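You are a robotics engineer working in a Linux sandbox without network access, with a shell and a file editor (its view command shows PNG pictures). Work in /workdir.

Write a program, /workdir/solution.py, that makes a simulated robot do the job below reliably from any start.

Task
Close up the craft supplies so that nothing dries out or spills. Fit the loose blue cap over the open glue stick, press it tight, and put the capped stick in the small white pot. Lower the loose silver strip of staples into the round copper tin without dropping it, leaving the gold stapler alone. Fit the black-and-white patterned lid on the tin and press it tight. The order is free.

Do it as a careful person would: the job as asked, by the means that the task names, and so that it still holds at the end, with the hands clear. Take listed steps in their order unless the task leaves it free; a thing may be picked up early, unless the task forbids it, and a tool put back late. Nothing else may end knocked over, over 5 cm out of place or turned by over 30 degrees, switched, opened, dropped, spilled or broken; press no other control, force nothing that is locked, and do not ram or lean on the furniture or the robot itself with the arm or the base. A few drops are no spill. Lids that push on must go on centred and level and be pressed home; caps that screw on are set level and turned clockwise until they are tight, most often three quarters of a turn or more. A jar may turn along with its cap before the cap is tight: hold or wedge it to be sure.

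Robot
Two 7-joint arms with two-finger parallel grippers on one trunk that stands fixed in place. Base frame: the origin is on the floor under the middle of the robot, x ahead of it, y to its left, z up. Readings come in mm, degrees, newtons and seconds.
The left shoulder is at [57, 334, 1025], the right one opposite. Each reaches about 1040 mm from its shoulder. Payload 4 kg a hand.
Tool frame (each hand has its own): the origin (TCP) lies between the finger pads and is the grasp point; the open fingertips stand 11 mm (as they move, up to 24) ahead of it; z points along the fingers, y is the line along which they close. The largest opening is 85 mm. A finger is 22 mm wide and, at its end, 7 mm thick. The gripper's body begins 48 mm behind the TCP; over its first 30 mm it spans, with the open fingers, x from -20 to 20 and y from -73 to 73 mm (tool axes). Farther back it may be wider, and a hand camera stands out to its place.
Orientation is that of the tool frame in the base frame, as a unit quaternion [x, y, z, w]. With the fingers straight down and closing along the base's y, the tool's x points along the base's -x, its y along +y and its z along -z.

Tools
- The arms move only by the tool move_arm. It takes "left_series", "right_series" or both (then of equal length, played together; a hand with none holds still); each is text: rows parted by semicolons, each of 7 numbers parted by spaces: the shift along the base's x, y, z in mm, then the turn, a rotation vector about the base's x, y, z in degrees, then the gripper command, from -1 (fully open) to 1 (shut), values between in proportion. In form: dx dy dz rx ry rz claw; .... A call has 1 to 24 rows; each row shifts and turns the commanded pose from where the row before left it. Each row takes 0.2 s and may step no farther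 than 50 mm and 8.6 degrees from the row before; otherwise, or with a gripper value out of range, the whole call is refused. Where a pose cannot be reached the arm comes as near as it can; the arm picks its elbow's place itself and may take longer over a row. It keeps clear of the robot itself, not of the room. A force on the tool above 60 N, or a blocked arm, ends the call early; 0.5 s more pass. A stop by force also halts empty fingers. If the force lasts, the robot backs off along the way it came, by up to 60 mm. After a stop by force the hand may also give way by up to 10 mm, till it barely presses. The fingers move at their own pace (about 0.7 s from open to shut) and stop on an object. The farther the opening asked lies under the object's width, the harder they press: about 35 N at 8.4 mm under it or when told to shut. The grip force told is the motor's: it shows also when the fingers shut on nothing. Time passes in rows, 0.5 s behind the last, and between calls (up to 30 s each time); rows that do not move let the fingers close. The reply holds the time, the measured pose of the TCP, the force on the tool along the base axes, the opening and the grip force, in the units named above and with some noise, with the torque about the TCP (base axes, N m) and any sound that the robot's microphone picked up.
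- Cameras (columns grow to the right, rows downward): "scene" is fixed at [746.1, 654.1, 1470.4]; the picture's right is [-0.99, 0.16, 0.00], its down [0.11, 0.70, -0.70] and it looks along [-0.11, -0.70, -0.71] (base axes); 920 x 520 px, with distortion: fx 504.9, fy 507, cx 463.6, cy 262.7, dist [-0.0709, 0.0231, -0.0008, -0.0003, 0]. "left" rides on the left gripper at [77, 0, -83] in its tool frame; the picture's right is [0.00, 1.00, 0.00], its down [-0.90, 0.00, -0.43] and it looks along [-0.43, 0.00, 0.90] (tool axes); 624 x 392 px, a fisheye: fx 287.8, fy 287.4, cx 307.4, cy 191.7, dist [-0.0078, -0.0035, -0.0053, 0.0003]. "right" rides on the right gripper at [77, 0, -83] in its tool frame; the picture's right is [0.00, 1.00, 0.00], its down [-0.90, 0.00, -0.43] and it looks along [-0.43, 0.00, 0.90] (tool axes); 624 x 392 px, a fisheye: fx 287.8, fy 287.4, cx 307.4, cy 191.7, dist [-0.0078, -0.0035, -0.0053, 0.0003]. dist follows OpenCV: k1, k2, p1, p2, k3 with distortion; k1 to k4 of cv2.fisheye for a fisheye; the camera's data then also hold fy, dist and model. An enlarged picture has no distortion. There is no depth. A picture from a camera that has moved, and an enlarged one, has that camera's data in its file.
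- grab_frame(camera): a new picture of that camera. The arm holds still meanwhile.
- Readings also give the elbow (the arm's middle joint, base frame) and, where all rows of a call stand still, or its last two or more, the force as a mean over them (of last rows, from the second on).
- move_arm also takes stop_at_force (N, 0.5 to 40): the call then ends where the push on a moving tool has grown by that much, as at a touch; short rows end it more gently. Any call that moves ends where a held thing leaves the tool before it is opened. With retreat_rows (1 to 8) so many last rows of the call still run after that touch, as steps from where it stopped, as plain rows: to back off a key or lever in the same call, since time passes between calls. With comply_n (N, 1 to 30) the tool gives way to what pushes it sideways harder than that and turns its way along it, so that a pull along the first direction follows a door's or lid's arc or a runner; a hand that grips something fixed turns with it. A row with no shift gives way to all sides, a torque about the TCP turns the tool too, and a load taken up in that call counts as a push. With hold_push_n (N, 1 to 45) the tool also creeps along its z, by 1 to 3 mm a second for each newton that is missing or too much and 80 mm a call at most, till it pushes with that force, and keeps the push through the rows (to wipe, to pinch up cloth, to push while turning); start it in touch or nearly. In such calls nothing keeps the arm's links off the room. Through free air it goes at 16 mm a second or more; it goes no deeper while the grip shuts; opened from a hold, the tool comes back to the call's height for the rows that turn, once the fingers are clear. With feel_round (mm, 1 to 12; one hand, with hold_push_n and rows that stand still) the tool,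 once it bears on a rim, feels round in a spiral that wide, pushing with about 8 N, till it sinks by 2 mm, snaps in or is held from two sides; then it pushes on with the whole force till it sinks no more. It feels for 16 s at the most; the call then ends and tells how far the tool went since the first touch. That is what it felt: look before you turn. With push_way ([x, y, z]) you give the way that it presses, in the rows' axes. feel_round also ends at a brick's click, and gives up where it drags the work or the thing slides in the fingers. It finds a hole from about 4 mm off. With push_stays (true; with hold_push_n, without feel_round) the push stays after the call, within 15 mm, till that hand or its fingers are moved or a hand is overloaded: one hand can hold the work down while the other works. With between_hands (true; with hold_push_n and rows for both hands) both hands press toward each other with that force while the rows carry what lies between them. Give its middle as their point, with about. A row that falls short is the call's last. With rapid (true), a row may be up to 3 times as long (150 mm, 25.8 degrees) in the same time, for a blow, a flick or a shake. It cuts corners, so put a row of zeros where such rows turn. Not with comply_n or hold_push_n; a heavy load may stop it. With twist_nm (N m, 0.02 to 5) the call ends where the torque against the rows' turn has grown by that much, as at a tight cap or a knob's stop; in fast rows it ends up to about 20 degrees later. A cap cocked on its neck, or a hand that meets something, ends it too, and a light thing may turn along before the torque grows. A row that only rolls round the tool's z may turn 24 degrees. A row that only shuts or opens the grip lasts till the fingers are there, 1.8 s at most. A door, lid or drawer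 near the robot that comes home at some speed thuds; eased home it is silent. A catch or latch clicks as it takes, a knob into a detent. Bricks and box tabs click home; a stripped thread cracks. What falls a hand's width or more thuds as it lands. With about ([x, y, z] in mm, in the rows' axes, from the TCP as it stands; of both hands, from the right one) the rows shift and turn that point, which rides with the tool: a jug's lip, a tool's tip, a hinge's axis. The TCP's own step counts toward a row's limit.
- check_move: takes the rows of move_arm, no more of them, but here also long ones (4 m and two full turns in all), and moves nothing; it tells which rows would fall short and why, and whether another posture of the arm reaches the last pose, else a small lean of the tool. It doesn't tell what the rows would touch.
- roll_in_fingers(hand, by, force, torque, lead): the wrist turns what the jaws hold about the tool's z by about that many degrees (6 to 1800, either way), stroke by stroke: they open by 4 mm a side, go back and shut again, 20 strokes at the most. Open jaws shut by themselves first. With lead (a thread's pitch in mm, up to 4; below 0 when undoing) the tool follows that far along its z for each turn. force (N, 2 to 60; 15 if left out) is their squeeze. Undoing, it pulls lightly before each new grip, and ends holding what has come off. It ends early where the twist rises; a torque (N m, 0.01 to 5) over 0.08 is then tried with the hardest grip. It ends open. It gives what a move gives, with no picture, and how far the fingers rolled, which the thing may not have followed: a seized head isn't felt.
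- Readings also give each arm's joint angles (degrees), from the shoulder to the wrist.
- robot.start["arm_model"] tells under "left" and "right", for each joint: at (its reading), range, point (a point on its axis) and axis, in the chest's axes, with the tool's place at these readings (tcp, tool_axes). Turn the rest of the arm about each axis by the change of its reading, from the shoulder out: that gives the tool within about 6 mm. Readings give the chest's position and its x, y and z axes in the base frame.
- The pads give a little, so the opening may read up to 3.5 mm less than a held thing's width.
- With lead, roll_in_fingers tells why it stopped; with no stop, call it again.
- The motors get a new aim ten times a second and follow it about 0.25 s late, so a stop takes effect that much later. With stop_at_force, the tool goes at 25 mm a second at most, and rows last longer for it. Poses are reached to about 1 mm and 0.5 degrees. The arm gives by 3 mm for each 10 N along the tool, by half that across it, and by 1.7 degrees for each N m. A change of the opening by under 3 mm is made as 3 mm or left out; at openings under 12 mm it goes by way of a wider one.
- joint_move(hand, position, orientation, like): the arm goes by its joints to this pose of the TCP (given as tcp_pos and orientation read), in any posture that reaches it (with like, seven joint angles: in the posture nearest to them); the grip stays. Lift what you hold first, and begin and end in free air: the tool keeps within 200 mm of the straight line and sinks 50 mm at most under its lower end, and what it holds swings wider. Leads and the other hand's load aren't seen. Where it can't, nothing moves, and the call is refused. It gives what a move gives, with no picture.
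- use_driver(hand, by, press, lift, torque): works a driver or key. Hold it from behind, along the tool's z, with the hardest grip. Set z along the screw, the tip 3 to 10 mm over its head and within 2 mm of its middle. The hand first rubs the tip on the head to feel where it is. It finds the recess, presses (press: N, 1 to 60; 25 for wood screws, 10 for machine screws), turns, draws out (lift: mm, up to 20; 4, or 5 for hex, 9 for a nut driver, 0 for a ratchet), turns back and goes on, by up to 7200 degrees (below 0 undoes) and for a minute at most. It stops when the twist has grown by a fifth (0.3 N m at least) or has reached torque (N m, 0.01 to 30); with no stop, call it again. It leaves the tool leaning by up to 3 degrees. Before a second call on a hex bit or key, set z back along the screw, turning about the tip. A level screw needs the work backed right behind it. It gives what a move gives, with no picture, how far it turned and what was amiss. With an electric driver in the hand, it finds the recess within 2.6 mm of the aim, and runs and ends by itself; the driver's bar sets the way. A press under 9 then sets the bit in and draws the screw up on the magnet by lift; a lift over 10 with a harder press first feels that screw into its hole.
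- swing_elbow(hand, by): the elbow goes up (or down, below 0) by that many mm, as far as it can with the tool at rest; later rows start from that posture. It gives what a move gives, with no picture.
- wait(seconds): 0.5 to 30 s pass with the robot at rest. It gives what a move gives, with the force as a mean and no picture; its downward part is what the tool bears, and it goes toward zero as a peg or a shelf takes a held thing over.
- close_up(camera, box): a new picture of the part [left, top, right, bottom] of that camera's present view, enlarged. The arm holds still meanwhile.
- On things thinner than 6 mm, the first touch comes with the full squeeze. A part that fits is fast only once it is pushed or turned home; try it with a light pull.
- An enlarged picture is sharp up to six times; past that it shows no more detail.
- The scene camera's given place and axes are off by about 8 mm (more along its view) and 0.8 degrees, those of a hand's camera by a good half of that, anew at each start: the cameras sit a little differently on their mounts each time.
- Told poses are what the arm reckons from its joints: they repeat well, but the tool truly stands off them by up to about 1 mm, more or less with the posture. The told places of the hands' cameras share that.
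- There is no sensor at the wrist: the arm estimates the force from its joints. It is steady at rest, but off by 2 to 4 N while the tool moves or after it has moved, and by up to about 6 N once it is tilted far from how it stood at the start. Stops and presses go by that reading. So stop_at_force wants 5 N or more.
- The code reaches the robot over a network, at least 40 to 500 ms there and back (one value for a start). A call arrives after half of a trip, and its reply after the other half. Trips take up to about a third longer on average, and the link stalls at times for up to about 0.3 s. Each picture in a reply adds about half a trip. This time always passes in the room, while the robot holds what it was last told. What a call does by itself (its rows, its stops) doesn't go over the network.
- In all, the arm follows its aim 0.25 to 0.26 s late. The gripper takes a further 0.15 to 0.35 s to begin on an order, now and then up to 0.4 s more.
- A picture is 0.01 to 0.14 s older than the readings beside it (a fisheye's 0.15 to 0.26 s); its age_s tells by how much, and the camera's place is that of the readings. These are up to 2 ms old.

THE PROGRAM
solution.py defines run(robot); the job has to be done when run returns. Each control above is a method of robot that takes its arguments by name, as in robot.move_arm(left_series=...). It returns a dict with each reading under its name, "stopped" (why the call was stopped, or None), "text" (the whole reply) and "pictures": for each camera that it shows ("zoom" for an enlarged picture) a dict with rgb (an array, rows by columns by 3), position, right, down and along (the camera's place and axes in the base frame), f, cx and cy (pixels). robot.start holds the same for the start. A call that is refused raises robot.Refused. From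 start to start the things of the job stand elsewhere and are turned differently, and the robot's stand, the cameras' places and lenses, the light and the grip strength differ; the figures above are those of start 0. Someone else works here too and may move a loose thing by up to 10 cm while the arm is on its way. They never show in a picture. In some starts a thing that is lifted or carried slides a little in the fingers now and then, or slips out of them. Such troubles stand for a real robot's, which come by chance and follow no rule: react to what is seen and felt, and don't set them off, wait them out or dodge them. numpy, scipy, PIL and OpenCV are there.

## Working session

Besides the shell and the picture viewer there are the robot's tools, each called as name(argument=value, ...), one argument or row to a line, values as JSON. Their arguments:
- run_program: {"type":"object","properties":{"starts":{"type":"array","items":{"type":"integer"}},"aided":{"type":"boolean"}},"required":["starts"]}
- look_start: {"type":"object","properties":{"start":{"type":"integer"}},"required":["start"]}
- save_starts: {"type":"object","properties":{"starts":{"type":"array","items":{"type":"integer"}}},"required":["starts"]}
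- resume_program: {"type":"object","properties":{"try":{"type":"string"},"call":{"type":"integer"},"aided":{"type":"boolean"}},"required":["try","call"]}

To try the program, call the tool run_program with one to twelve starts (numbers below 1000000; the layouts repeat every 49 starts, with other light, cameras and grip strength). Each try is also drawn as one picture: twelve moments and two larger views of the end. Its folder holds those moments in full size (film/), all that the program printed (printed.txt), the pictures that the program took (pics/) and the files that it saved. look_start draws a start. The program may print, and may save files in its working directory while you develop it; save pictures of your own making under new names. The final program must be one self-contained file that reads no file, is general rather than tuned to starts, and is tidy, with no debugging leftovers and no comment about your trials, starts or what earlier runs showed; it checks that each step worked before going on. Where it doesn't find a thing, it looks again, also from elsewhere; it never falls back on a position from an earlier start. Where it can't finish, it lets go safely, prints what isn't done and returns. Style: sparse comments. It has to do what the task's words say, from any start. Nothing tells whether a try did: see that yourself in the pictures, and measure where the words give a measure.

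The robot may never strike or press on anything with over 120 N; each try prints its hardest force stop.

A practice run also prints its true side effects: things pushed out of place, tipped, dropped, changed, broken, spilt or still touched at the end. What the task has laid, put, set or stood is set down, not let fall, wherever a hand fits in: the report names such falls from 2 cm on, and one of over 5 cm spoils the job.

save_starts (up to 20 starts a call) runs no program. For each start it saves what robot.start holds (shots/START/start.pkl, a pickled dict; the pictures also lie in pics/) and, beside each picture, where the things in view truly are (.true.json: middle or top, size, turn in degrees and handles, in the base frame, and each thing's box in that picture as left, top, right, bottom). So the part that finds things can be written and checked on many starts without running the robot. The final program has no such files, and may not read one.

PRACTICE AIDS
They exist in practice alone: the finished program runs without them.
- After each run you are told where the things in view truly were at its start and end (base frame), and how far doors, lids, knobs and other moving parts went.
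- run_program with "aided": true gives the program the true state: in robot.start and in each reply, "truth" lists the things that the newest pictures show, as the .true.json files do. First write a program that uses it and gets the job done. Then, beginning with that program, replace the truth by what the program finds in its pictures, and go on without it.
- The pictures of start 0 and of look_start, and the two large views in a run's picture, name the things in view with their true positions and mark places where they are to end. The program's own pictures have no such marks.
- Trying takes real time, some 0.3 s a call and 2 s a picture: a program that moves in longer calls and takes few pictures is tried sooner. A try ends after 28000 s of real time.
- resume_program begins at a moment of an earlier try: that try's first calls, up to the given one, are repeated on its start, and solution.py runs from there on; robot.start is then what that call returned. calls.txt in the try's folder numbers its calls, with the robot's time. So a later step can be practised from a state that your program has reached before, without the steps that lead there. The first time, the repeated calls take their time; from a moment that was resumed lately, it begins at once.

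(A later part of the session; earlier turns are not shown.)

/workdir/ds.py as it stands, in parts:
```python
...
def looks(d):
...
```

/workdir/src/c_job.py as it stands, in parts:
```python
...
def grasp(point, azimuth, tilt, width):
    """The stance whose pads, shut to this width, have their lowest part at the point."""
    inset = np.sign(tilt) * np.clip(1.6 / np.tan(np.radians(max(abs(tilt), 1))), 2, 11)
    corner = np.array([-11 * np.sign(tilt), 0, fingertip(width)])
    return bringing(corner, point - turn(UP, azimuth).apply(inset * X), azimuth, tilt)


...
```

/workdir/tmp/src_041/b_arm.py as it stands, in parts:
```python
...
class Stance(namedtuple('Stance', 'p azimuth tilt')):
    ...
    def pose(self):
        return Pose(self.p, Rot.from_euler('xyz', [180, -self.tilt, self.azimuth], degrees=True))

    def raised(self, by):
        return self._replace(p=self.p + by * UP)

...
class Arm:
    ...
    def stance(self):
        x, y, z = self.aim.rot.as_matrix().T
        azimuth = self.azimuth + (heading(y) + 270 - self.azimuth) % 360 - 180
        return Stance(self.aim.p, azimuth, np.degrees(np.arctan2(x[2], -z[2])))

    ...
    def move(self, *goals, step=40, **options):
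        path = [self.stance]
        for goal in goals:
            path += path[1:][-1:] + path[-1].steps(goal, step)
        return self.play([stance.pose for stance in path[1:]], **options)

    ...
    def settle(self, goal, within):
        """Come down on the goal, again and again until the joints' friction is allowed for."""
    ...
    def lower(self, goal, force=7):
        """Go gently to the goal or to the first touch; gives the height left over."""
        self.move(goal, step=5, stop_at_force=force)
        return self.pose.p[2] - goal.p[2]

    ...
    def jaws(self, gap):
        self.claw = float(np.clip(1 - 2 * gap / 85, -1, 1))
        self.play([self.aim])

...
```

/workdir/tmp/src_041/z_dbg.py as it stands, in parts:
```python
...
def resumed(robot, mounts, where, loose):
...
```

resume_program(
  try="044_start351428",
  call=184,
  aided=true,
)

```text
start 351428: the program ran to its end; ended at 246 s after 1 calls; force stops 1, the hardest at 60 N; side effects: none; picture: runs/046_start351428/film.png
truly, at the start (base frame, mm): glue stick middle [807.0, 57.0, 790.0], turned 172.0 degrees; white cup top [822.0, 153.0, 754.0], turned 167.0 degrees; staple strip middle [784.0, -3.0, 753.0], turned 85.0 degrees; copper tin top [907.0, 279.0, 751.0], turned 64.0 degrees; round copper tin middle [907.0, 279.0, 758.0], turned 64.0 degrees
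truly, at the end (base frame, mm): glue stick middle [821.0, 153.0, 794.0], turned 179.0 degrees; white cup top [822.0, 153.0, 754.0], turned 167.0 degrees; staple strip middle [776.0, -10.0, 753.0], turned 108.0 degrees; copper tin top [907.0, 279.0, 751.0], turned 64.0 degrees; round copper tin middle [907.0, 279.0, 758.0], turned 64.0 degrees; small white pot middle [822.0, 153.0, 785.0], turned 167.0 degrees; glue cap middle [821.0, 153.0, 833.0], turned -63.0 degrees; patterned tin lid middle [710.0, 261.0, 754.0], turned -90.0 degrees; bead page marker middle [1043.0, 62.0, 755.0], turned to 0.4 degrees (shut -100.0, open 100.0); bead page marker middle [1042.0, 79.0, 755.0], turned to 0.4 degrees (shut -100.0, open 100.0); curl of backing paper middle [1016.0, 162.0, 753.0], its own corners [[1045.0, 172.0, 750.0], [997.0, 135.0, 750.0], [997.0, 135.0, 756.0], [1045.0, 172.0, 756.0]], 77% lying open; wide script tape roll middle [1025.0, -151.0, 770.0], turned -121.0 degrees; small kraft tape roll middle [1060.0, -124.0, 756.0], turned -168.0 degrees; double-sided tape roll middle [988.0, -238.0, 754.0], turned 177.0 degrees; playground photo middle [1061.0, -208.0, 751.0], its own corners [[999.0, -181.0, 751.0], [1013.0, -256.0, 751.0], [1123.0, -235.0, 751.0], [1109.0, -160.0, 751.0]], 100% lying open; torn length of washi tape middle [1124.0, 106.0, 767.0], its own corners [[1131.0, 136.0, 755.0], [1149.0, 115.0, 755.0], [1148.0, 115.0, 778.0], [1131.0, 136.0, 778.0]], 19% lying open
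truly, parts that move: bead page marker turns from -100 (shut) to 100 (open) degrees: 0.4 at the start, 0.4 to 0.4 on the way, 0.4 at the end; bead page marker turns from -100 (shut) to 100 (open) degrees: 0.4 at the start, 0.4 to 0.4 on the way, 0.4 at the end
clock: 245.6
left_tcp_pos: [777.4, 3.8, 793.2]
left_orientation: [0.805, -0.514, 0.25, 0.161]
left_ft_force: [0.1, -0.1, -2.7]
left_ft_torque: [-0.03, -0.02, 0.18]
left_finger_gap: 6.3
left_gripper_force: 0.0
stops so far: 1, the hardest at 60 N
{'name': 'staple strip', 'centre': [776.0, -10.0, 753.0], 'size': [50.0, 12.0, 6.0], 'yaw': 108.0, 'tilt': 0, 'foot_top_z': [750.0, 756.0]}
{'name': 'copper tin', 'top': [907.0, 279.0, 751.0], 'size': [42.0, 42.0], 'yaw': 64.0}
{'name': 'round copper tin', 'centre': [907.0, 279.0, 758.0], 'size': [64.0, 64.0, 16.0], 'yaw': 64.0, 'tilt': 0, 'foot_top_z': [750.0, 766.0]}
{'name': 'glue cap', 'centre': [821.0, 153.0, 833.0], 'size': [26.0, 27.0, 28.0], 'yaw': -63.0, 'tilt': 0, 'foot_top_z': [819.0, 847.0]}
{'name': 'patterned tin lid', 'centre': [710.0, 261.0, 754.0], 'size': [68.0, 68.0, 9.0], 'yaw': -90.0, 'tilt': 0, 'foot_top_z': [750.0, 759.0]}
```

resume_program(
  try="044_start351428",
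  call=291,
  aided=true,
)

```text
start 351428: the program ran to its end; ended at 382 s after 1 calls; force stops 1, the hardest at 60 N; side effects: none; picture: runs/047_start351428/film.png
truly, at the start (base frame, mm): glue stick middle [807.0, 57.0, 790.0], turned 172.0 degrees; white cup top [822.0, 153.0, 754.0], turned 167.0 degrees; staple strip middle [784.0, -3.0, 753.0], turned 85.0 degrees; copper tin top [907.0, 279.0, 751.0], turned 64.0 degrees; round copper tin middle [907.0, 279.0, 758.0], turned 64.0 degrees
truly, at the end (base frame, mm): glue stick middle [821.0, 153.0, 794.0], turned 179.0 degrees; white cup top [822.0, 153.0, 754.0], turned 167.0 degrees; copper tin top [909.0, 279.0, 751.0], turned 64.0 degrees; round copper tin middle [909.0, 279.0, 758.0], turned 64.0 degrees; patterned tin lid middle [909.0, 279.0, 765.0], turned -88.0 degrees; glue cap middle [821.0, 153.0, 833.0], turned -63.0 degrees; small white pot middle [822.0, 153.0, 785.0], turned 167.0 degrees; curl of backing paper middle [1016.0, 162.0, 753.0], its own corners [[1045.0, 172.0, 750.0], [997.0, 135.0, 750.0], [997.0, 135.0, 756.0], [1045.0, 172.0, 756.0]], 77% lying open; pen cap middle [949.0, 440.0, 756.0], turned -88.0 degrees; black journal pen middle [947.0, 494.0, 755.0], turned -88.0 degrees; bead page marker middle [1042.0, 79.0, 755.0], turned to 0.4 degrees (shut -100.0, open 100.0); wide lime tape roll middle [1131.0, 391.0, 766.0], turned 67.0 degrees; bead page marker middle [1043.0, 62.0, 755.0], turned to 0.4 degrees (shut -100.0, open 100.0); meadow sticker photo middle [1016.0, 523.0, 751.0], turned -90.0 degrees; torn length of washi tape middle [1124.0, 106.0, 767.0], its own corners [[1131.0, 136.0, 755.0], [1149.0, 115.0, 755.0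], [1148.0, 115.0, 778.0], [1131.0, 136.0, 778.0]], 19% lying open; vintage label tape roll middle [1126.0, 108.0, 767.0], turned -88.0 degrees
truly, parts that move: bead page marker turns from -100 (shut) to 100 (open) degrees: 0.4 at the start, 0.4 to 0.4 on the way, 0.4 at the end; bead page marker turns from -100 (shut) to 100 (open) degrees: 0.4 at the start, 0.4 to 0.4 on the way, 0.4 at the end
clock: 382.1
left_tcp_pos: [905.8, 278.7, 823.7]
left_orientation: [0.954, -0.03, 0.299, 0.01]
left_ft_force: [0.6, -0.9, -3.1]
left_ft_torque: [0.15, -0.31, 0.02]
left_finger_gap: 0.0
left_gripper_force: 17.9
stops so far: 1, the hardest at 60 N
{'name': 'staple strip', 'centre': [908.0, 280.0, 757.0], 'size': [50.0, 12.0, 6.0], 'yaw': 175.0, 'tilt': 0, 'foot_top_z': [754.0, 760.0]}
{'name': 'copper tin', 'top': [909.0, 279.0, 751.0], 'size': [42.0, 42.0], 'yaw': 64.0}
{'name': 'round copper tin', 'centre': [909.0, 279.0, 758.0], 'size': [64.0, 64.0, 16.0], 'yaw': 64.0, 'tilt': 0, 'foot_top_z': [750.0, 766.0]}
{'name': 'patterned tin lid', 'centre': [909.0, 279.0, 765.0], 'size': [68.0, 68.0, 9.0], 'yaw': -88.0, 'tilt': 0, 'foot_top_z': [761.0, 770.0]}
{'name': 'glue cap', 'centre': [821.0, 153.0, 833.0], 'size': [26.0, 27.0, 28.0], 'yaw': -63.0, 'tilt': 0, 'foot_top_z': [819.0, 847.0]}
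```

resume_program(
  try="044_start351428",
  call=295,
  aided=true,
)

```text
start 351428: the program ran to its end; ended at 388 s after 1 calls; force stops 0; side effects: none; picture: runs/048_start351428/film.png
truly, at the start (base frame, mm): glue stick middle [807.0, 57.0, 790.0], turned 172.0 degrees; white cup top [822.0, 153.0, 754.0], turned 167.0 degrees; staple strip middle [784.0, -3.0, 753.0], turned 85.0 degrees; copper tin top [907.0, 279.0, 751.0], turned 64.0 degrees; round copper tin middle [907.0, 279.0, 758.0], turned 64.0 degrees
truly, at the end (base frame, mm): glue stick middle [821.0, 153.0, 794.0], turned 179.0 degrees; white cup top [822.0, 153.0, 754.0], turned 167.0 degrees; copper tin top [909.0, 279.0, 751.0], turned 64.0 degrees; round copper tin middle [909.0, 279.0, 758.0], turned 64.0 degrees; patterned tin lid middle [909.0, 279.0, 765.0], turned -88.0 degrees; glue cap middle [821.0, 153.0, 833.0], turned -63.0 degrees; small white pot middle [822.0, 153.0, 785.0], turned 167.0 degrees; curl of backing paper middle [1016.0, 162.0, 753.0], its own corners [[1045.0, 172.0, 750.0], [997.0, 135.0, 750.0], [997.0, 135.0, 756.0], [1045.0, 172.0, 756.0]], 77% lying open; pen cap middle [949.0, 440.0, 756.0], turned -88.0 degrees; black journal pen middle [947.0, 494.0, 755.0], turned -88.0 degrees; bead page marker middle [1042.0, 79.0, 755.0], turned to 0.4 degrees (shut -100.0, open 100.0); wide lime tape roll middle [1131.0, 391.0, 766.0], turned 67.0 degrees; bead page marker middle [1043.0, 62.0, 755.0], turned to 0.4 degrees (shut -100.0, open 100.0); meadow sticker photo middle [1016.0, 523.0, 751.0], turned -90.0 degrees; torn length of washi tape middle [1124.0, 106.0, 767.0], its own corners [[1131.0, 136.0, 755.0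], [1149.0, 115.0, 755.0], [1148.0, 115.0, 778.0], [1131.0, 136.0, 778.0]], 19% lying open; vintage label tape roll middle [1126.0, 108.0, 767.0], turned -88.0 degrees
truly, parts that move: bead page marker turns from -100 (shut) to 100 (open) degrees: 0.4 at the start, 0.4 to 0.4 on the way, 0.4 at the end; bead page marker turns from -100 (shut) to 100 (open) degrees: 0.4 at the start, 0.4 to 0.4 on the way, 0.4 at the end
clock: 387.4
left_tcp_pos: [905.4, 278.4, 903.2]
left_orientation: [0.954, -0.03, 0.298, 0.01]
left_ft_force: [0.1, -0.6, -4.0]
left_ft_torque: [0.15, -0.33, 0.13]
left_finger_gap: 85.2
left_gripper_force: 0.0
stops so far: 1, the hardest at 60 N
{'name': 'copper tin', 'top': [909.0, 279.0, 751.0], 'size': [42.0, 42.0], 'yaw': 64.0}
{'name': 'round copper tin', 'centre': [909.0, 279.0, 758.0], 'size': [64.0, 64.0, 16.0], 'yaw': 64.0, 'tilt': 0, 'foot_top_z': [750.0, 766.0]}
{'name': 'patterned tin lid', 'centre': [909.0, 279.0, 765.0], 'size': [68.0, 68.0, 9.0], 'yaw': -88.0, 'tilt': 0, 'foot_top_z': [761.0, 770.0]}
{'name': 'glue cap', 'centre': [821.0, 153.0, 833.0], 'size': [26.0, 27.0, 28.0], 'yaw': -63.0, 'tilt': 0, 'foot_top_z': [819.0, 847.0]}
```

```bash
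cd /workdir && cat > solution.py <<'EOF'
import numpy as np
def show(tag, r):
    print(tag, r['left_tcp_pos'], r['left_orientation'], r['left_ft_force'], r['left_ft_torque'], r['left_finger_gap'], r['left_gripper_force'], r['stopped'])
def strip(r):
    for t in r.get('truth') or []:
        if 'strip' in t['name']:
            print('   ', t['centre'], t['yaw'], t['tilt'], t['foot_top_z'])
def run(robot):
    show('start', robot.start)
    r = robot.close_up(camera='left', box=[230, 200, 390, 360]); strip(r)
    for gap in (34, 29, 24, 19, 14, 6.6):
        r = robot.move_arm(left_series='0 0 0 0 0 0 %.3f' % (1 - 2 * gap / 85)); show(gap, r)
        r = robot.close_up(camera='left', box=[230, 200, 390, 360]); strip(r)
EOF
```

```text
(no output)
```

resume_program(
  try="044_start351428",
  call=182,
  aided=true,
)

```text
start 351428: the program ran to its end; ended at 251 s after 13 calls; force stops 0; side effects: staples is still touched; picture: runs/049_start351428/film.png
truly, at the start (base frame, mm): glue stick middle [807.0, 57.0, 790.0], turned 172.0 degrees; white cup top [822.0, 153.0, 754.0], turned 167.0 degrees; staple strip middle [784.0, -3.0, 753.0], turned 85.0 degrees; copper tin top [907.0, 279.0, 751.0], turned 64.0 degrees; round copper tin middle [907.0, 279.0, 758.0], turned 64.0 degrees
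truly, at the end (base frame, mm): glue stick middle [821.0, 153.0, 794.0], turned 179.0 degrees; white cup top [822.0, 153.0, 754.0], turned 167.0 degrees; staple strip middle [784.0, -3.0, 753.0], turned 116.0 degrees; copper tin top [907.0, 279.0, 751.0], turned 64.0 degrees; round copper tin middle [907.0, 279.0, 758.0], turned 64.0 degrees; small white pot middle [822.0, 153.0, 785.0], turned 167.0 degrees; glue cap middle [821.0, 153.0, 833.0], turned -63.0 degrees; patterned tin lid middle [710.0, 261.0, 754.0], turned -90.0 degrees; bead page marker middle [1043.0, 62.0, 755.0], turned to 0.4 degrees (shut -100.0, open 100.0); bead page marker middle [1042.0, 79.0, 755.0], turned to 0.4 degrees (shut -100.0, open 100.0); curl of backing paper middle [1016.0, 162.0, 753.0], its own corners [[1045.0, 172.0, 750.0], [997.0, 135.0, 750.0], [997.0, 135.0, 756.0], [1045.0, 172.0, 756.0]], 77% lying open; wide script tape roll middle [1025.0, -151.0, 770.0], turned -121.0 degrees; small kraft tape roll middle [1060.0, -124.0, 756.0], turned -168.0 degrees; double-sided tape roll middle [988.0, -238.0, 754.0], turned 177.0 degrees; playground photo middle [1061.0, -208.0, 751.0], its own corners [[999.0, -181.0, 751.0], [1013.0, -256.0, 751.0], [1123.0, -235.0, 751.0], [1109.0, -160.0, 751.0]], 100% lying open; torn length of washi tape middle [1124.0, 106.0, 767.0], its own corners [[1131.0, 136.0, 755.0], [1149.0, 115.0, 755.0], [1148.0, 115.0, 778.0], [1131.0, 136.0, 778.0]], 19% lying open
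truly, parts that move: checked page turns from 0 (shut) to 180 (open) degrees: -0 at the start, -0 to -0 on the way, -0 at the end; tea-stained page turns from 0 (shut) to 180 (open) degrees: -0 at the start, -0 to -0 on the way, -0 at the end; squared page turns from 0 (shut) to 180 (open) degrees: 180 at the start, 180 to 180 on the way, 180 at the end; journal front cover turns from 0 (shut) to 180 (open) degrees: 180 at the start, 180 to 180 on the way, 180 at the end; bead page marker turns from -100 (shut) to 100 (open) degrees: 0.4 at the start, 0.4 to 0.4 on the way, 0.4 at the end; bead page marker turns from -100 (shut) to 100 (open) degrees: 0.4 at the start, 0.4 to 0.4 on the way, 0.4 at the end
start [779.6, 5.0, 776.8] [0.804, -0.513, 0.251, 0.163] [0.0, -0.3, -1.4] [0.03, 0.07, 0.23] 40.8 0.1 None
    [784.0, -3.0, 753.0] 85.0 0 [750.0, 756.0]
34 [779.6, 5.1, 776.8] [0.804, -0.513, 0.251, 0.163] [0.0, -0.3, -1.4] [0.04, 0.07, 0.24] 33.9 0.0 None
    [784.0, -3.0, 753.0] 85.0 0 [750.0, 756.0]
29 [779.6, 5.0, 776.8] [0.804, -0.513, 0.251, 0.163] [0.1, -0.5, -1.3] [0.06, 0.08, 0.24] 28.8 0.1 None
    [784.0, -3.0, 753.0] 85.0 0 [750.0, 756.0]
24 [779.6, 5.0, 776.8] [0.804, -0.513, 0.251, 0.163] [0.0, -0.2, -1.3] [0.02, 0.07, 0.23] 24.0 0.1 None
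    [784.0, -3.0, 753.0] 85.0 0 [750.0, 756.0]
19 [779.6, 5.0, 776.8] [0.804, -0.513, 0.251, 0.163] [0.1, -0.4, -1.5] [0.09, 0.11, 0.2] 18.9 0.1 None
    [782.0, -4.0, 753.0] 86.0 0 [750.0, 756.0]
14 [779.7, 5.1, 777.2] [0.804, -0.513, 0.251, 0.162] [0.2, -0.6, -0.4] [0.07, 0.0, 0.17] 14.4 0.4 None
    [783.0, -4.0, 753.0] 103.0 0 [750.0, 756.0]
6.6 [779.4, 5.2, 777.0] [0.804, -0.513, 0.251, 0.163] [0.1, -0.6, -0.9] [0.06, 0.0, 0.18] 12.9 18.1 None
    [784.0, -3.0, 753.0] 116.0 1 [750.0, 756.0]
```

```bash
cd /workdir && cat mk.py; cat > tmp/exp_close.py <<'EOF'
def run(robot):
    job = resumed(robot, [[0]*6, [0]*6], {}, [])
    robot = job.robot
    arm = job.arms[0]
    arm.claw = 1 - 2 * 40.6 / 85
    def truth():
        r = robot.close_up(camera='left', box=[290, 250, 330, 290])
        return next(t for t in r['truth'] if 'strip' in t['name'])
    home = np.array([784., -3, 750])
    az0 = arm.stance.azimuth
    print('azimuth', az0, 'tilt', arm.stance.tilt)
    first = True
    for mode in MODES:
        out = []
        for k, (tilt, h) in enumerate(CASES):
            if not first:
                arm.jaws(40.6)
                arm.move(arm.stance.raised(15), step=10)
                t = truth()
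                if t['tilt'] > 10:
                    print(out, 'strip on edge'); return
                along = (t['yaw'] - az0 + 90) % 180 - 90 + az0
                az = along + (30 if along < az0 - 15 else -30)
                st = grasp(np.array([*t['centre'][:2], 750 + h]), az, tilt, 12.6)
                arm.move(st.raised(15), step=10)
                arm.settle(st.raised(13), 1); arm.lower(st); arm.settle(st, 0.9)
            first = False
            hit = False
            for gap in mode:
                arm.jaws(gap)
                hit |= bool(arm.stopped)
            r = robot.wait(seconds=0.5)
            out.append('%d/%.1f:%s g%.1f f%.0f fz%.0f' % (tilt, h, 'STOP' if hit else 'ok', arm.gap, r['left_gripper_force'], r['left_ft_force'][2]))
        print(mode, out)
MODES = [[6.6], [24, 19, 14, 6.6], [20, 6.6]]
CASES = [(35, 1), (35, 1), (35, 2), (35, 2), (35, 0), (35, 0), (20, 1), (20, 1), (45, 1), (45, 1), (45, 2), (45, 2)]
EOF
cat src/a_vision.py src/b_arm.py src/c_job.py src/z_dbg.py tmp/exp_close.py > solution.py && python3 -m py_compile solution.py
```

```text
import sys
s=''.join(open(f'src/{n}.py').read() for n in ('a_vision','b_arm','c_job','z_dbg'))
open('solution.py','w').write(s+open(sys.argv[1]).read())
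```

resume_program(
  try="044_start351428",
  call=182,
  aided=true,
)

```text
start 351428: the program ran to its end; ended at 790 s after 565 calls; force stops 0; side effects: none; picture: runs/050_start351428/film.png
truly, at the start (base frame, mm): glue stick middle [807.0, 57.0, 790.0], turned 172.0 degrees; white cup top [822.0, 153.0, 754.0], turned 167.0 degrees; staple strip middle [784.0, -3.0, 753.0], turned 85.0 degrees; copper tin top [907.0, 279.0, 751.0], turned 64.0 degrees; round copper tin middle [907.0, 279.0, 758.0], turned 64.0 degrees
truly, at the end (base frame, mm): glue stick middle [823.0, 154.0, 794.0], turned 179.0 degrees; white cup top [824.0, 154.0, 754.0], turned 168.0 degrees; staple strip middle [781.0, -7.0, 753.0], turned 113.0 degrees; copper tin top [907.0, 279.0, 751.0], turned 64.0 degrees; round copper tin middle [907.0, 279.0, 758.0], turned 64.0 degrees; small white pot middle [824.0, 154.0, 785.0], turned 168.0 degrees; glue cap middle [823.0, 154.0, 833.0], turned -62.0 degrees; patterned tin lid middle [710.0, 261.0, 754.0], turned -90.0 degrees; bead page marker middle [1043.0, 62.0, 755.0], turned to 0.4 degrees (shut -100.0, open 100.0); bead page marker middle [1042.0, 79.0, 755.0], turned to 0.4 degrees (shut -100.0, open 100.0); curl of backing paper middle [1016.0, 162.0, 753.0], its own corners [[1045.0, 172.0, 750.0], [997.0, 135.0, 750.0], [997.0, 135.0, 756.0], [1045.0, 172.0, 756.0]], 77% lying open; wide script tape roll middle [1025.0, -151.0, 770.0], turned -121.0 degrees; small kraft tape roll middle [1060.0, -124.0, 756.0], turned -168.0 degrees; double-sided tape roll middle [988.0, -238.0, 754.0], turned 177.0 degrees; playground photo middle [1061.0, -208.0, 751.0], its own corners [[999.0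, -181.0, 751.0], [1013.0, -256.0, 751.0], [1123.0, -235.0, 751.0], [1109.0, -160.0, 751.0]], 100% lying open; torn length of washi tape middle [1124.0, 106.0, 767.0], its own corners [[1131.0, 136.0, 755.0], [1149.0, 115.0, 755.0], [1148.0, 115.0, 778.0], [1131.0, 136.0, 778.0]], 19% lying open
truly, parts that move: bead page marker turns from -100 (shut) to 100 (open) degrees: 0.4 at the start, 0.4 to 0.4 on the way, 0.4 at the end; bead page marker turns from -100 (shut) to 100 (open) degrees: 0.4 at the start, 0.4 to 0.4 on the way, 0.4 at the end
azimuth -65.16299206528402 tilt 34.84335586845215
[6.6] ['35/1.0:ok g12.9 f18 fz1', '35/1.0:ok g7.5 f0 fz-3', '35/2.0:ok g6.9 f0 fz-2', '35/2.0:ok g6.0 f0 fz-2', '35/0.0:ok g6.0 f0 fz-2', '35/0.0:ok g6.3 f0 fz-2', '20/1.0:ok g6.9 f0 fz-2', '20/1.0:ok g5.7 f0 fz-1', '45/1.0:ok g12.9 f18 fz1', '45/1.0:ok g12.9 f18 fz1', '45/2.0:ok g12.9 f18 fz1', '45/2.0:ok g12.9 f17 fz1']
[24, 19, 14, 6.6] ['35/1.0:ok g6.9 f0 fz-1', '35/1.0:ok g5.7 f0 fz-2', '35/2.0:ok g7.5 f0 fz-1', '35/2.0:ok g6.9 f0 fz-3', '35/0.0:ok g7.5 f0 fz-2', '35/0.0:ok g7.2 f0 fz-1', '20/1.0:ok g6.0 f0 fz-3', '20/1.0:ok g6.0 f0 fz-2', '45/1.0:ok g5.7 f0 fz-4', '45/1.0:ok g7.2 f0 fz-2', '45/2.0:ok g6.3 f0 fz-3', '45/2.0:ok g6.3 f0 fz-2']
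[20, 6.6] ['35/1.0:ok g6.9 f0 fz-2', '35/1.0:ok g5.7 f0 fz-4', '35/2.0:ok g7.2 f0 fz-3', '35/2.0:ok g6.3 f0 fz-1', '35/0.0:ok g6.9 f0 fz-2', '35/0.0:ok g7.5 f0 fz-2', '20/1.0:ok g7.2 f0 fz-2', '20/1.0:ok g6.0 f0 fz-1', '45/1.0:ok g6.3 f0 fz-2', '45/1.0:ok g6.9 f0 fz-2', '45/2.0:ok g7.2 f0 fz-2', '45/2.0:ok g6.9 f0 fz-2']
```

```bash
cd /workdir && cp tmp/final_043.py solution.py && ls runs/050_start351428 && sed -n 1,45p runs/050_start351428/trace.txt | cut -c1-175; head -20 runs/050_start351428/log.txt; python3 - <<'EOF'
import pickle
f=open('runs/050_start351428/looks.pkl','rb')
try:
    for i in range(14):
        d=pickle.load(f)
        print(d['call'],[(t['centre'],t['yaw'],t['tilt']) for t in d['truth'] if 'strip' in t['name']])
except EOFError: pass
EOF
```

```text
calls.txt
film
film.png
looks.pkl
pics
printed.txt
solution.py
trace.txt
1 l 0 [0. 0. 0. 0. 0. 0.] [779.6, 5.0, 776.9] [ -0.32 -34.84 -64.98] [0.1, -0.3, -1.2] 40.8 0.2 [  7  70 -21  50 -12  41  62]
4 l 1 [0. 0. 0. 0. 0. 0.] [779.9, 5.2, 778.1] [ -0.14 -34.88 -65.04] [0.1, -0.8, 1.4] 12.9 18.3 [  7  70 -21  50 -12  41  62]
5 l 0 [0. 0. 0. 0. 0. 0.] [779.9, 5.2, 778.1] [ -0.14 -34.88 -65.04] [0.0, -0.8, 1.1] 12.9 18.1 [  7  70 -21  50 -12  41  62]
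6 l 1 [0. 0. 0. 0. 0. 0.] [780.0, 5.3, 776.7] [ -0.14 -34.88 -65.04] [-0.2, -0.9, -1.6] 40.8 0.1 [  7  70 -21  50 -12  41  62]
7 l 2 [ 0.    0.   15.    0.11 -0.24  0.  ] [779.4, 5.1, 791.8] [  0.31 -34.51 -65.38] [1.1, -1.3, -2.4] 40.8 0.2 [  7  69 -21  50 -12  42  62]
9 l 4 [  5.65  -1.78   0.33  -0.15  -0.03 -26.84] [783.4, 4.2, 791.6] [  0.61 -35.05 -89.77] [-1.5, 0.7, -1.4] 40.8 0.2 [ 11  88 -25   2  -9  83  80]
10 l 1 [ 0.  0. -2.  0.  0.  0.] [783.6, 4.6, 790.0] [  0.67 -35.   -89.7 ] [-0.3, -0.6, -2.0] 40.8 0.1 [ 11  87 -25   4 -10  81  80]
11 l 3 [ 1.32 -1.11  0.18  0.01  0.55 -2.68] [782.0, 3.8, 791.5] [  0.57 -34.87 -90.18] [-1.0, 0.5, -3.0] 40.8 0.1 [ 11  88 -23   2 -11  83  80]
12 l 3 [ 2.6  -0.47 -1.02 -0.12  0.47 -2.15] [781.5, 5.3, 794.2] [  0.81 -34.97 -90.68] [-0.4, -0.9, -2.8] 40.8 0.0 [ 11  88 -24   2 -11  83  80]
13 l 3 [ 3.   -1.67 -3.18 -0.01  0.66 -1.78] [780.8, 3.5, 795.0] [  0.71 -34.89 -90.65] [-1.2, -0.4, -1.5] 40.8 0.2 [ 11  88 -23   2 -11  83  80]
14 l 3 [  0.   0. -13.   0.   0.   0.] [780.6, 3.9, 782.6] [  0.62 -34.97 -90.62] [-0.9, -1.7, -2.9] 40.8 0.1 [ 11  88 -24   4 -10  81  81]
15 l 1 [0. 0. 0. 0. 0. 0.] [780.6, 3.9, 782.4] [  0.71 -34.89 -90.65] [-0.7, -1.8, -2.7] 40.8 0.0 [ 11  88 -24   4 -10  81  81]
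16 l 3 [ 3.72 -0.55 -4.14 -0.09  0.59 -1.76] [781.7, 5.2, 784.3] [  1.17 -35.06 -91.56] [-0.5, 0.2, -2.2] 40.8 0.1 [ 11  88 -24   2 -11  82  82]
17 l 3 [ 2.84 -1.59 -5.66  0.09  0.96 -1.11] [780.1, 4.8, 783.8] [  0.89 -35.14 -91.47] [-1.5, -0.1, -1.6] 40.8 0.1 [ 11  88 -24   2 -10  82  82]
18 l 3 [ 4.12 -1.27 -5.26  0.17  0.72 -1.04] [779.8, 4.3, 784.1] [  0.89 -35.14 -91.47] [-0.9, -0.3, -3.1] 40.8 0.0 [ 11  88 -24   4 -11  82  82]
19 l 1 [0. 0. 0. 0. 0. 0.] [779.9, 4.1, 784.2] [  0.89 -35.14 -91.47] [-0.7, -0.3, -3.2] 7.5 0.0 [ 11  88 -24   4 -11  82  82]
20 l 0 [0. 0. 0. 0. 0. 0.] [779.9, 4.2, 784.2] [  0.89 -35.14 -91.47] [-0.8, -0.4, -3.1] 7.5 0.1 [ 11  88 -24   4 -11  82  82]
21 l 1 [0. 0. 0. 0. 0. 0.] [779.9, 4.2, 784.2] [  0.89 -35.14 -91.47] [-0.7, -0.3, -3.0] 40.5 0.1 [ 11  88 -24   4 -11  82  82]
22 l 2 [ 0.  0. 15.  0.  0.  0.] [779.3, 4.1, 798.8] [  0.92 -34.96 -91.56] [-0.4, -0.4, -2.2] 40.5 0.0 [ 11  87 -24   3 -10  83  81]
24 l 1 [0. 0. 1. 0. 0. 0.] [779.5, 4.2, 800.3] [  0.89 -35.14 -91.47] [-0.3, -0.4, -1.2] 40.5 0.1 [ 11  87 -24   3 -10  83  81]
25 l 1 [ 0.  0. -2.  0.  0.  0.] [779.6, 4.3, 798.3] [  0.89 -35.14 -91.47] [0.5, -0.6, -1.6] 40.5 0.1 [ 11  87 -24   3 -11  83  81]
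26 l 3 [ 4.52 -0.87 -5.66  0.17  0.72 -1.04] [779.6, 4.3, 798.5] [  0.89 -35.14 -91.47] [0.7, -0.5, -1.5] 40.5 0.1 [ 11  87 -24   3 -11  83  81]
27 l 3 [ 4.52 -0.87 -5.82  0.17  0.72 -1.04] [779.5, 4.1, 799.7] [  0.89 -35.14 -91.47] [0.4, -0.9, -1.7] 40.5 0.1 [ 11  87 -24   3 -11  83  81]
28 l 3 [ 4.6  -0.71 -6.78  0.17  0.72 -1.04] [779.2, 4.3, 799.6] [  1.07 -35.14 -92.04] [-0.3, -0.2, -1.9] 40.5 0.1 [ 11  88 -24   1 -11  84  81]
29 l 3 [  0.   0. -13.   0.   0.   0.] [779.3, 4.4, 787.1] [  1.07 -35.14 -92.04] [-1.3, -1.3, -2.1] 40.5 0.1 [ 11  88 -21   4 -14  82  82]
30 l 1 [0. 0. 0. 0. 0. 0.] [779.1, 4.1, 786.8] [  1.07 -35.14 -92.04] [-1.3, -1.3, -2.1] 40.5 0.1 [ 11  88 -21   4 -14  82  82]
31 l 3 [ 4.92 -0.71 -6.86  0.17  0.87 -0.58] [779.1, 4.0, 786.7] [  1.07 -35.14 -92.04] [-1.3, -1.4, -2.0] 40.5 0.0 [ 11  88 -21   4 -14  82  82]
32 l 3 [ 4.92 -0.63 -6.78  0.17  0.87 -0.58] [779.1, 4.0, 786.8] [  1.07 -35.14 -92.04] [-1.4, -1.2, -2.1] 40.5 0.0 [ 11  88 -21   4 -14  82  82]
33 l 3 [ 4.92 -0.63 -6.86  0.17  0.87 -0.58] [779.1, 4.0, 786.8] [  1.07 -35.14 -92.04] [-1.3, -1.2, -2.0] 40.5 0.1 [ 11  88 -21   4 -14  82  82]
34 l 1 [0. 0. 0. 0. 0. 0.] [779.0, 4.0, 787.9] [  1.07 -35.14 -92.04] [-1.3, -1.0, -2.1] 6.9 0.0 [ 11  87 -21   4 -14  82  82]
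35 l 0 [0. 0. 0. 0. 0. 0.] [779.0, 4.0, 787.8] [  1.07 -35.14 -92.04] [-1.3, -1.0, -2.1] 6.9 0.0 [ 11  87 -21   4 -14  82  82]
36 l 1 [0. 0. 0. 0. 0. 0.] [779.0, 4.0, 787.8] [  1.07 -35.14 -92.04] [-1.3, -1.1, -2.0] 41.1 0.0 [ 11  87 -21   4 -14  82  82]
37 l 2 [ 0.  0. 15.  0.  0.  0.] [779.1, 5.3, 802.4] [  1.13 -35.04 -91.97] [-1.0, -0.5, -2.3] 41.1 0.0 [ 11  86 -21   4 -13  83  82]
39 l 1 [0. 0. 0. 0. 0. 0.] [778.8, 4.9, 802.4] [  1.16 -35.06 -92.07] [-0.8, -0.7, -2.4] 41.1 0.1 [ 11  86 -21   4 -13  83  82]
40 l 1 [ 0.  0. -2.  0.  0.  0.] [779.1, 4.7, 799.6] [  1.16 -35.06 -92.07] [-0.5, -0.4, -1.3] 40.8 0.1 [ 11  87 -21   4 -13  83  82]
41 l 3 [ 4.92 -1.19 -6.7   0.09  0.95 -0.6 ] [779.2, 4.6, 800.0] [  1.16 -35.06 -92.07] [-0.4, -0.4, -1.5] 40.8 0.1 [ 11  87 -21   4 -13  83  82]
42 l 3 [ 4.84 -1.11 -7.02  0.09  0.95 -0.6 ] [779.2, 4.7, 800.0] [  1.16 -35.06 -92.07] [-0.4, -0.4, -1.4] 40.8 0.0 [ 11  87 -21   4 -13  83  82]
43 l 3 [ 4.84 -1.19 -7.02  0.09  0.95 -0.6 ] [778.8, 4.7, 801.3] [  1.16 -35.06 -92.07] [0.2, -0.3, -1.2] 40.8 0.1 [ 11  86 -21   4 -13  83  82]
44 l 3 [  0.   0. -13.   0.   0.   0.] [778.2, 4.5, 787.4] [  1.16 -35.06 -92.07] [0.2, -1.0, -1.2] 40.8 0.0 [ 11  87 -21   6 -14  81  82]
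45 l 1 [0. 0. 0. 0. 0. 0.] [778.3, 4.4, 787.6] [  1.16 -35.06 -92.07] [0.4, -1.1, -1.4] 40.8 0.1 [ 11  87 -21   6 -14  81  82]
46 l 3 [ 5.56 -0.95 -7.5   0.09  0.95 -0.6 ] [779.1, 3.8, 787.4] [  1.05 -35.47 -91.95] [-1.5, -0.5, -2.6] 40.8 0.0 [ 11  88 -20   2 -14  83  82]
47 l 3 [ 4.92 -0.47 -7.34  0.5   0.84 -0.65] [779.2, 4.0, 787.6] [  0.86 -35.47 -91.89] [-1.4, -0.7, -2.5] 40.8 0.1 [ 11  88 -20   2 -14  83  82]
48 l 3 [ 4.84 -0.63 -7.5   0.5   0.69 -0.6 ] [778.7, 4.4, 788.2] [  0.98 -35.22 -92.01] [0.5, -0.9, -2.1] 40.8 0.1 [ 11  88 -20   4 -14  82  82]
49 l 1 [0. 0. 0. 0. 0. 0.] [778.8, 4.3, 788.7] [  0.95 -35.24 -91.92] [0.6, -1.5, -1.6] 6.0 0.1 [ 11  88 -20   3 -14  82  82]
50 l 0 [0. 0. 0. 0. 0. 0.] [778.8, 4.3, 788.7] [  0.95 -35.24 -91.92] [0.4, -1.2, -1.8] 6.0 0.0 [ 11  88 -20   3 -14  82  82]
8 [([785.0, -4.0, 753.0], 118.0, 0)]
23 [([785.0, -4.0, 753.0], 118.0, 0)]
38 [([785.0, -4.0, 753.0], 118.0, 0)]
53 [([785.0, -4.0, 753.0], 118.0, 0)]
68 [([785.0, -4.0, 753.0], 118.0, 0)]
83 [([785.0, -4.0, 753.0], 118.0, 0)]
98 [([785.0, -4.0, 753.0], 118.0, 0)]
113 [([785.0, -4.0, 753.0], 118.0, 0)]
128 [([782.0, -5.0, 753.0], 91.0, 0)]
138 [([783.0, -6.0, 753.0], 119.0, 0)]
150 [([784.0, -5.0, 753.0], 94.0, 0)]
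160 [([781.0, -7.0, 753.0], 113.0, 0)]
178 [([781.0, -7.0, 753.0], 113.0, 0)]
196 [([781.0, -7.0, 753.0], 113.0, 0)]head: cannot open 'runs/050_start351428/log.txt' for reading: No such file or directory
```

```bash
cd /workdir && cat > tmp/exp_close.py <<'EOF'
def run(robot):
    job = resumed(robot, [[0]*6, [0]*6], {}, [])
    robot = job.robot
    arm = job.arms[0]
    arm.claw = 1 - 2 * 40.6 / 85
    rng = np.random.default_rng(1)
    def truth():
        r = robot.close_up(camera='left', box=[290, 250, 330, 290])
        return next(t for t in r['truth'] if 'strip' in t['name'])
    out = {str(m): [] for m in MODES}
    for k, (tilt, h) in enumerate(CASES):
        for mode in MODES:
            for rep in range(2):
                arm.jaws(40.6)
                arm.move(arm.stance.raised(15), step=10)
                t = truth()
                if t['tilt'] > 10:
                    print(out, 'strip on edge'); return
                along = (t['yaw'] + 30 + 90) % 180 - 90 - 30
                az = along + (30 if along < -28 else -30)
                st = grasp(np.array([*(t['centre'][:2] + rng.normal(0, 0.7, 2)), 750 + h]), az, tilt, 12.6)
                arm.move(st.raised(15), step=10)
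                arm.settle(st.raised(13), 1); arm.lower(st); arm.settle(st, 0.9)
                dz = arm.pose.p[2] - st.p[2]
                hit = False
                for gap in mode:
                    arm.jaws(gap)
                    hit |= bool(arm.stopped)
                ok = abs(arm.gap - 12.6) < 1.5
                out[str(mode)].append('%d/%.1f:%s' % (tilt, h + dz, 'STOP' if hit else 'ok' if ok else 'g%.0f' % arm.gap))
    for m in out:
        print(m, ' '.join(out[m]))
MODES = [[6.6], [24, 19, 14, 6.6]]
CASES = [(35, h) for h in (1, 0.5, 0, -0.5, 1.5, 2, 1, 0.5, 0, 1)] + [(t, h) for t in (20, 45) for h in (1, 0, 2, 0.5)]
EOF
python3 mk.py tmp/exp_close.py && python3 -m py_compile solution.py
```

```text
(no output)
```

resume_program(
  try="044_start351428",
  call=182,
  aided=true,
)

```text
start 351428: the program ran to its end; ended at 1030 s after 712 calls; force stops 0; side effects: staples is still touched; picture: runs/051_start351428/film.png
truly, at the start (base frame, mm): glue stick middle [807.0, 57.0, 790.0], turned 172.0 degrees; white cup top [822.0, 153.0, 754.0], turned 167.0 degrees; staple strip middle [784.0, -3.0, 753.0], turned 85.0 degrees; copper tin top [907.0, 279.0, 751.0], turned 64.0 degrees; round copper tin middle [907.0, 279.0, 758.0], turned 64.0 degrees
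truly, at the end (base frame, mm): glue stick middle [821.0, 153.0, 794.0], turned 179.0 degrees; white cup top [822.0, 153.0, 754.0], turned 167.0 degrees; staple strip middle [832.0, 7.0, 753.0], turned 144.0 degrees; copper tin top [907.0, 279.0, 751.0], turned 64.0 degrees; round copper tin middle [907.0, 279.0, 758.0], turned 64.0 degrees; small white pot middle [822.0, 153.0, 785.0], turned 167.0 degrees; glue cap middle [821.0, 153.0, 833.0], turned -63.0 degrees; bead page marker middle [1043.0, 62.0, 755.0], turned to 0.4 degrees (shut -100.0, open 100.0); bead page marker middle [1042.0, 79.0, 755.0], turned to 0.4 degrees (shut -100.0, open 100.0); curl of backing paper middle [1016.0, 162.0, 753.0], its own corners [[1045.0, 172.0, 750.0], [997.0, 135.0, 750.0], [997.0, 135.0, 756.0], [1045.0, 172.0, 756.0]], 77% lying open; wide script tape roll middle [1025.0, -151.0, 770.0], turned -121.0 degrees; patterned tin lid middle [710.0, 261.0, 754.0], turned -90.0 degrees; small kraft tape roll middle [1060.0, -124.0, 756.0], turned -168.0 degrees; double-sided tape roll middle [988.0, -238.0, 754.0], turned 177.0 degrees; torn length of washi tape middle [1124.0, 106.0, 767.0], its own corners [[1131.0, 136.0, 755.0], [1149.0, 115.0, 755.0], [1148.0, 115.0, 778.0], [1131.0, 136.0, 778.0]], 19% lying open; vintage label tape roll middle [1126.0, 108.0, 767.0], turned -88.0 degrees
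truly, parts that move: bead page marker turns from -100 (shut) to 100 (open) degrees: 0.4 at the start, 0.4 to 0.4 on the way, 0.4 at the end; bead page marker turns from -100 (shut) to 100 (open) degrees: 0.4 at the start, 0.4 to 0.4 on the way, 0.4 at the end
[6.6] 35/1.3:ok 35/1.0:ok 35/0.9:ok 35/1.3:ok 35/-0.7:ok 35/-0.3:ok 35/-0.2:ok 35/-0.1:ok 35/2.2:ok 35/1.6:ok 35/2.9:ok 35/2.3:ok 35/1.9:ok 35/1.8:g7 35/1.8:ok 35/1.5:ok 35/0.5:ok 35/1.1:ok 35/2.3:ok 35/1.8:ok 20/2.2:ok 20/1.9:STOP 20/-1.1:ok 20/-0.7:ok 20/2.4:g7 20/2.2:g6 20/0.8:ok 20/2.9:g11 45/2.0:ok 45/2.5:ok 45/-0.1:ok 45/0.2:ok 45/2.9:ok 45/2.5:STOP 45/0.7:ok 45/0.7:ok
[24, 19, 14, 6.6] 35/1.7:STOP 35/0.5:STOP 35/1.5:ok 35/1.3:ok 35/-0.1:ok 35/0.2:ok 35/-0.0:ok 35/0.2:ok 35/2.4:ok 35/2.1:ok 35/2.6:ok 35/2.8:ok 35/2.3:ok 35/1.7:ok 35/1.1:ok 35/1.5:ok 35/0.8:ok 35/1.2:ok 35/1.9:ok 35/1.6:ok 20/1.3:ok 20/1.1:STOP 20/-0.1:ok 20/0.4:ok 20/2.7:g6 20/1.6:ok 20/1.3:ok 20/0.4:ok 45/1.9:ok 45/2.0:ok 45/-0.2:ok 45/0.8:ok 45/2.3:ok 45/2.6:ok 45/0.8:ok 45/0.3:ok
```

```bash
cd /workdir && cp tmp/final_043.py solution.py
```

```text
(no output)
```

```bash
cd /workdir && cmp solution.py tmp/final_043.py && cat runs/051_start351428/log.txt | cut -c1-260; for n in $(grep STOP runs/051_start351428/log.txt | cut -d' ' -f1 | head -6); do echo; awk -v n=$n '$1>=n-3 && $1<=n+2' runs/051_start351428/trace.txt | cut -c1-140; done
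```

```text
29 270s    STOP stopped in row 1 (left hand): the held thing left the tool; the commanded pose is now the measured one
40 282s    STOP stopped in row 1 (left hand): the held thing left the tool; the commanded pose is now the measured one
404 671s    STOP stopped in row 1 (left hand): the held thing left the tool; the commanded pose is now the measured one
426 695s    STOP stopped in row 1 (left hand): the held thing left the tool; the commanded pose is now the measured one
651 958s    STOP stopped in row 1 (left hand): the held thing left the tool; the commanded pose is now the measured one

26 l 1 [0. 0. 0. 0. 0. 0.] [776.4, 0.5, 777.9] [  0.35 -34.68  -4.19] [0.3, -0.7, -3.7] 40.5 0.1 [ 44  65  32  64 -25  25 -14]
27 l 1 [0. 0. 0. 0. 0. 0.] [776.4, 0.5, 777.9] [  0.35 -34.68  -4.19] [0.3, -0.9, -3.6] 23.7 0.2 [ 44  65  32  64 -25  25 -14]
28 l 1 [0. 0. 0. 0. 0. 0.] [776.4, 0.5, 777.9] [  0.35 -34.68  -4.19] [0.2, -0.9, -3.7] 18.3 0.1 [ 44  65  32  64 -25  25 -14]
29 l 1 [0. 0. 0. 0. 0. 0.] [775.9, -0.2, 778.0] [  0.23 -35.05  -4.16] [0.5, -0.3, -3.4] 13.5 0.1 [ 45  65  32  65 -25  24 -14]
30 l 1 [0. 0. 0. 0. 0. 0.] [776.0, -0.2, 778.1] [  0.23 -35.05  -4.16] [0.6, -0.1, -3.9] 12.3 17.9 [ 45  65  32  65 -25  24 -14]
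31 l 1 [0. 0. 0. 0. 0. 0.] [776.0, -0.1, 778.1] [  0.23 -35.05  -4.16] [0.6, -0.1, -4.0] 40.8 0.0 [ 45  65  32  65 -25  24 -14]

37 l 1 [0. 0. 0. 0. 0. 0.] [778.7, 4.4, 776.7] [ -0.05 -35.06 -35.03] [0.0, -1.1, -3.0] 40.8 0.1 [ 19  62  -4  67 -16  18  29]
38 l 1 [0. 0. 0. 0. 0. 0.] [778.7, 4.4, 776.7] [ -0.05 -35.06 -35.03] [-0.1, -0.9, -3.1] 23.7 0.2 [ 19  62  -4  67 -16  18  29]
39 l 1 [0. 0. 0. 0. 0. 0.] [778.7, 4.4, 776.8] [ -0.05 -35.06 -35.03] [-0.3, -0.9, -2.4] 18.9 0.3 [ 19  62  -4  67 -16  18  29]
40 l 1 [0. 0. 0. 0. 0. 0.] [778.6, 4.5, 776.5] [ -0.05 -35.06 -35.03] [-0.2, -0.5, -2.4] 13.5 0.0 [ 19  62  -4  67 -16  18  29]
41 l 1 [0. 0. 0. 0. 0. 0.] [778.7, 4.5, 776.7] [  0.07 -34.99 -35.03] [-0.3, -0.6, -2.4] 12.3 18.2 [ 19  62  -4  67 -16  18  29]
42 l 1 [0. 0. 0. 0. 0. 0.] [778.7, 4.5, 776.7] [  0.07 -34.99 -35.03] [-0.3, -0.6, -2.3] 40.8 0.0 [ 19  62  -4  67 -16  18  29]

401 l 1 [ 0.  0. -2.  0.  0.  0.] [803.2, -6.8, 791.4] [  0.25 -20.09 -43.06] [-1.4, -1.2, -1.5] 40.8 0.0 [ 23  75   7  25 -15  62  26]
402 l 3 [  0.   0. -13.   0.   0.   0.] [802.8, -7.6, 777.8] [  0.16 -20.12 -43.16] [-1.6, -0.7, -0.7] 40.8 0.1 [ 23  75   7  26 -15  60  26
403 l 1 [0. 0. 0. 0. 0. 0.] [803.3, -7.3, 778.5] [  0.25 -20.09 -43.06] [-1.2, -0.9, -0.8] 40.8 0.1 [ 23  75   7  26 -15  60  26]
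404 l 1 [0. 0. 0. 0. 0. 0.] [803.3, -7.9, 782.0] [  0.16 -20.12 -43.16] [-1.5, 0.2, -0.3] 5.7 0.0 [ 23  75   7  25 -15  61  26]
405 l 1 [0. 0. 0. 0. 0. 0.] [803.3, -7.9, 781.9] [  0.16 -20.12 -43.16] [-1.2, 0.7, -1.6] 40.8 0.1 [ 23  75   7  25 -15  61  26]
406 l 2 [ 0.    0.   15.   -0.11  0.1   0.  ] [803.6, -8.0, 797.2] [  0.25 -20.09 -43.06] [0.7, -1.5, -2.0] 40.8 0.1 [ 23  74   7  24 -15  6

423 l 1 [0. 0. 0. 0. 0. 0.] [807.1, -1.6, 777.8] [ -0.05 -20.05 -40.76] [-0.3, 0.1, -2.2] 23.7 0.0 [ 22  76   6  26 -14  60  24]
424 l 1 [0. 0. 0. 0. 0. 0.] [807.2, -1.5, 778.2] [  0.15 -20.22 -40.8 ] [-0.1, 0.2, -1.4] 18.9 0.2 [ 22  76   6  26 -14  60  24]
425 l 1 [0. 0. 0. 0. 0. 0.] [807.6, -1.6, 780.3] [  0.11 -20.38 -40.94] [0.0, -0.5, 0.9] 12.9 3.4 [ 22  75   6  26 -14  60  24]
426 l 1 [0. 0. 0. 0. 0. 0.] [807.5, -2.8, 782.0] [  0.13 -20.11 -40.9 ] [-0.4, -1.6, 0.7] 5.7 0.1 [ 23  76   6  25 -14  61  24]
427 l 1 [0. 0. 0. 0. 0. 0.] [807.3, -2.3, 780.4] [  0.06 -20.01 -40.78] [-0.3, 0.0, -1.7] 40.8 0.1 [ 23  76   6  25 -14  61  24]
428 l 2 [ 0.    0.   15.   -0.09  0.08  0.  ] [807.7, -2.8, 796.6] [  0.13 -20.11 -40.9 ] [-1.2, -1.1, -2.7] 40.8 0.0 [ 23  75   6  24 -14  

648 l 1 [ 0.  0. -2.  0.  0.  0.] [825.5, 18.3, 790.3] [  0.22 -45.13 -39.2 ] [-1.7, -1.0, -2.6] 40.8 0.1 [  8  66 -18  65 -23  10  51]
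649 l 3 [  0.   0. -13.   0.   0.   0.] [825.8, 18.7, 777.3] [  0.14 -45.15 -39.28] [-1.7, -1.7, -1.3] 40.8 0.1 [  8  67 -19  65 -23   9  52
650 l 1 [0. 0. 0. 0. 0. 0.] [825.7, 18.6, 777.5] [  0.22 -45.13 -39.2 ] [-1.8, -1.7, -1.4] 40.8 0.0 [  8  67 -19  65 -23   9  52]
651 l 1 [0. 0. 0. 0. 0. 0.] [826.9, 19.7, 780.7] [  0.29 -44.95 -39.19] [-0.4, 0.5, -2.3] 6.9 0.0 [  8  67 -18  65 -23  10  51]
652 l 1 [0. 0. 0. 0. 0. 0.] [826.6, 19.4, 780.4] [  0.1  -44.89 -39.11] [-0.1, -0.2, -3.3] 40.8 0.1 [  8  67 -18  65 -23  10  51]
653 l 2 [ 0.    0.   15.   -0.16  0.13  0.  ] [826.7, 18.9, 794.9] [  0.1  -44.89 -39.11] [-0.4, -2.0, -4.6] 40.8 0.1 [  8  65 -17  65 -23  
```

```bash
cd /workdir && d=$(ls -d runs/*_start12076 | head -1); echo $d; cat $d/printed.txt; grep -l "missed the strip" runs/*/printed.txt | wc -l; grep -l "missed the strip" runs/*/printed.txt; grep -c "" /dev/null; grep -h "fingers missed\|slipped" runs/0[3-4]*/printed.txt | sort | uniq -c
```

```text
runs/035_start12076
Done: cap the glue stick and put it in the pot.
Done: put the staples in the tin and close it.
1
runs/033_start11/printed.txt
0
      8 the cap slipped out
      7 the capped stick slipped out
      2 the fingers missed the strip
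      6 the lid slipped out
      9 the strip slipped out
```

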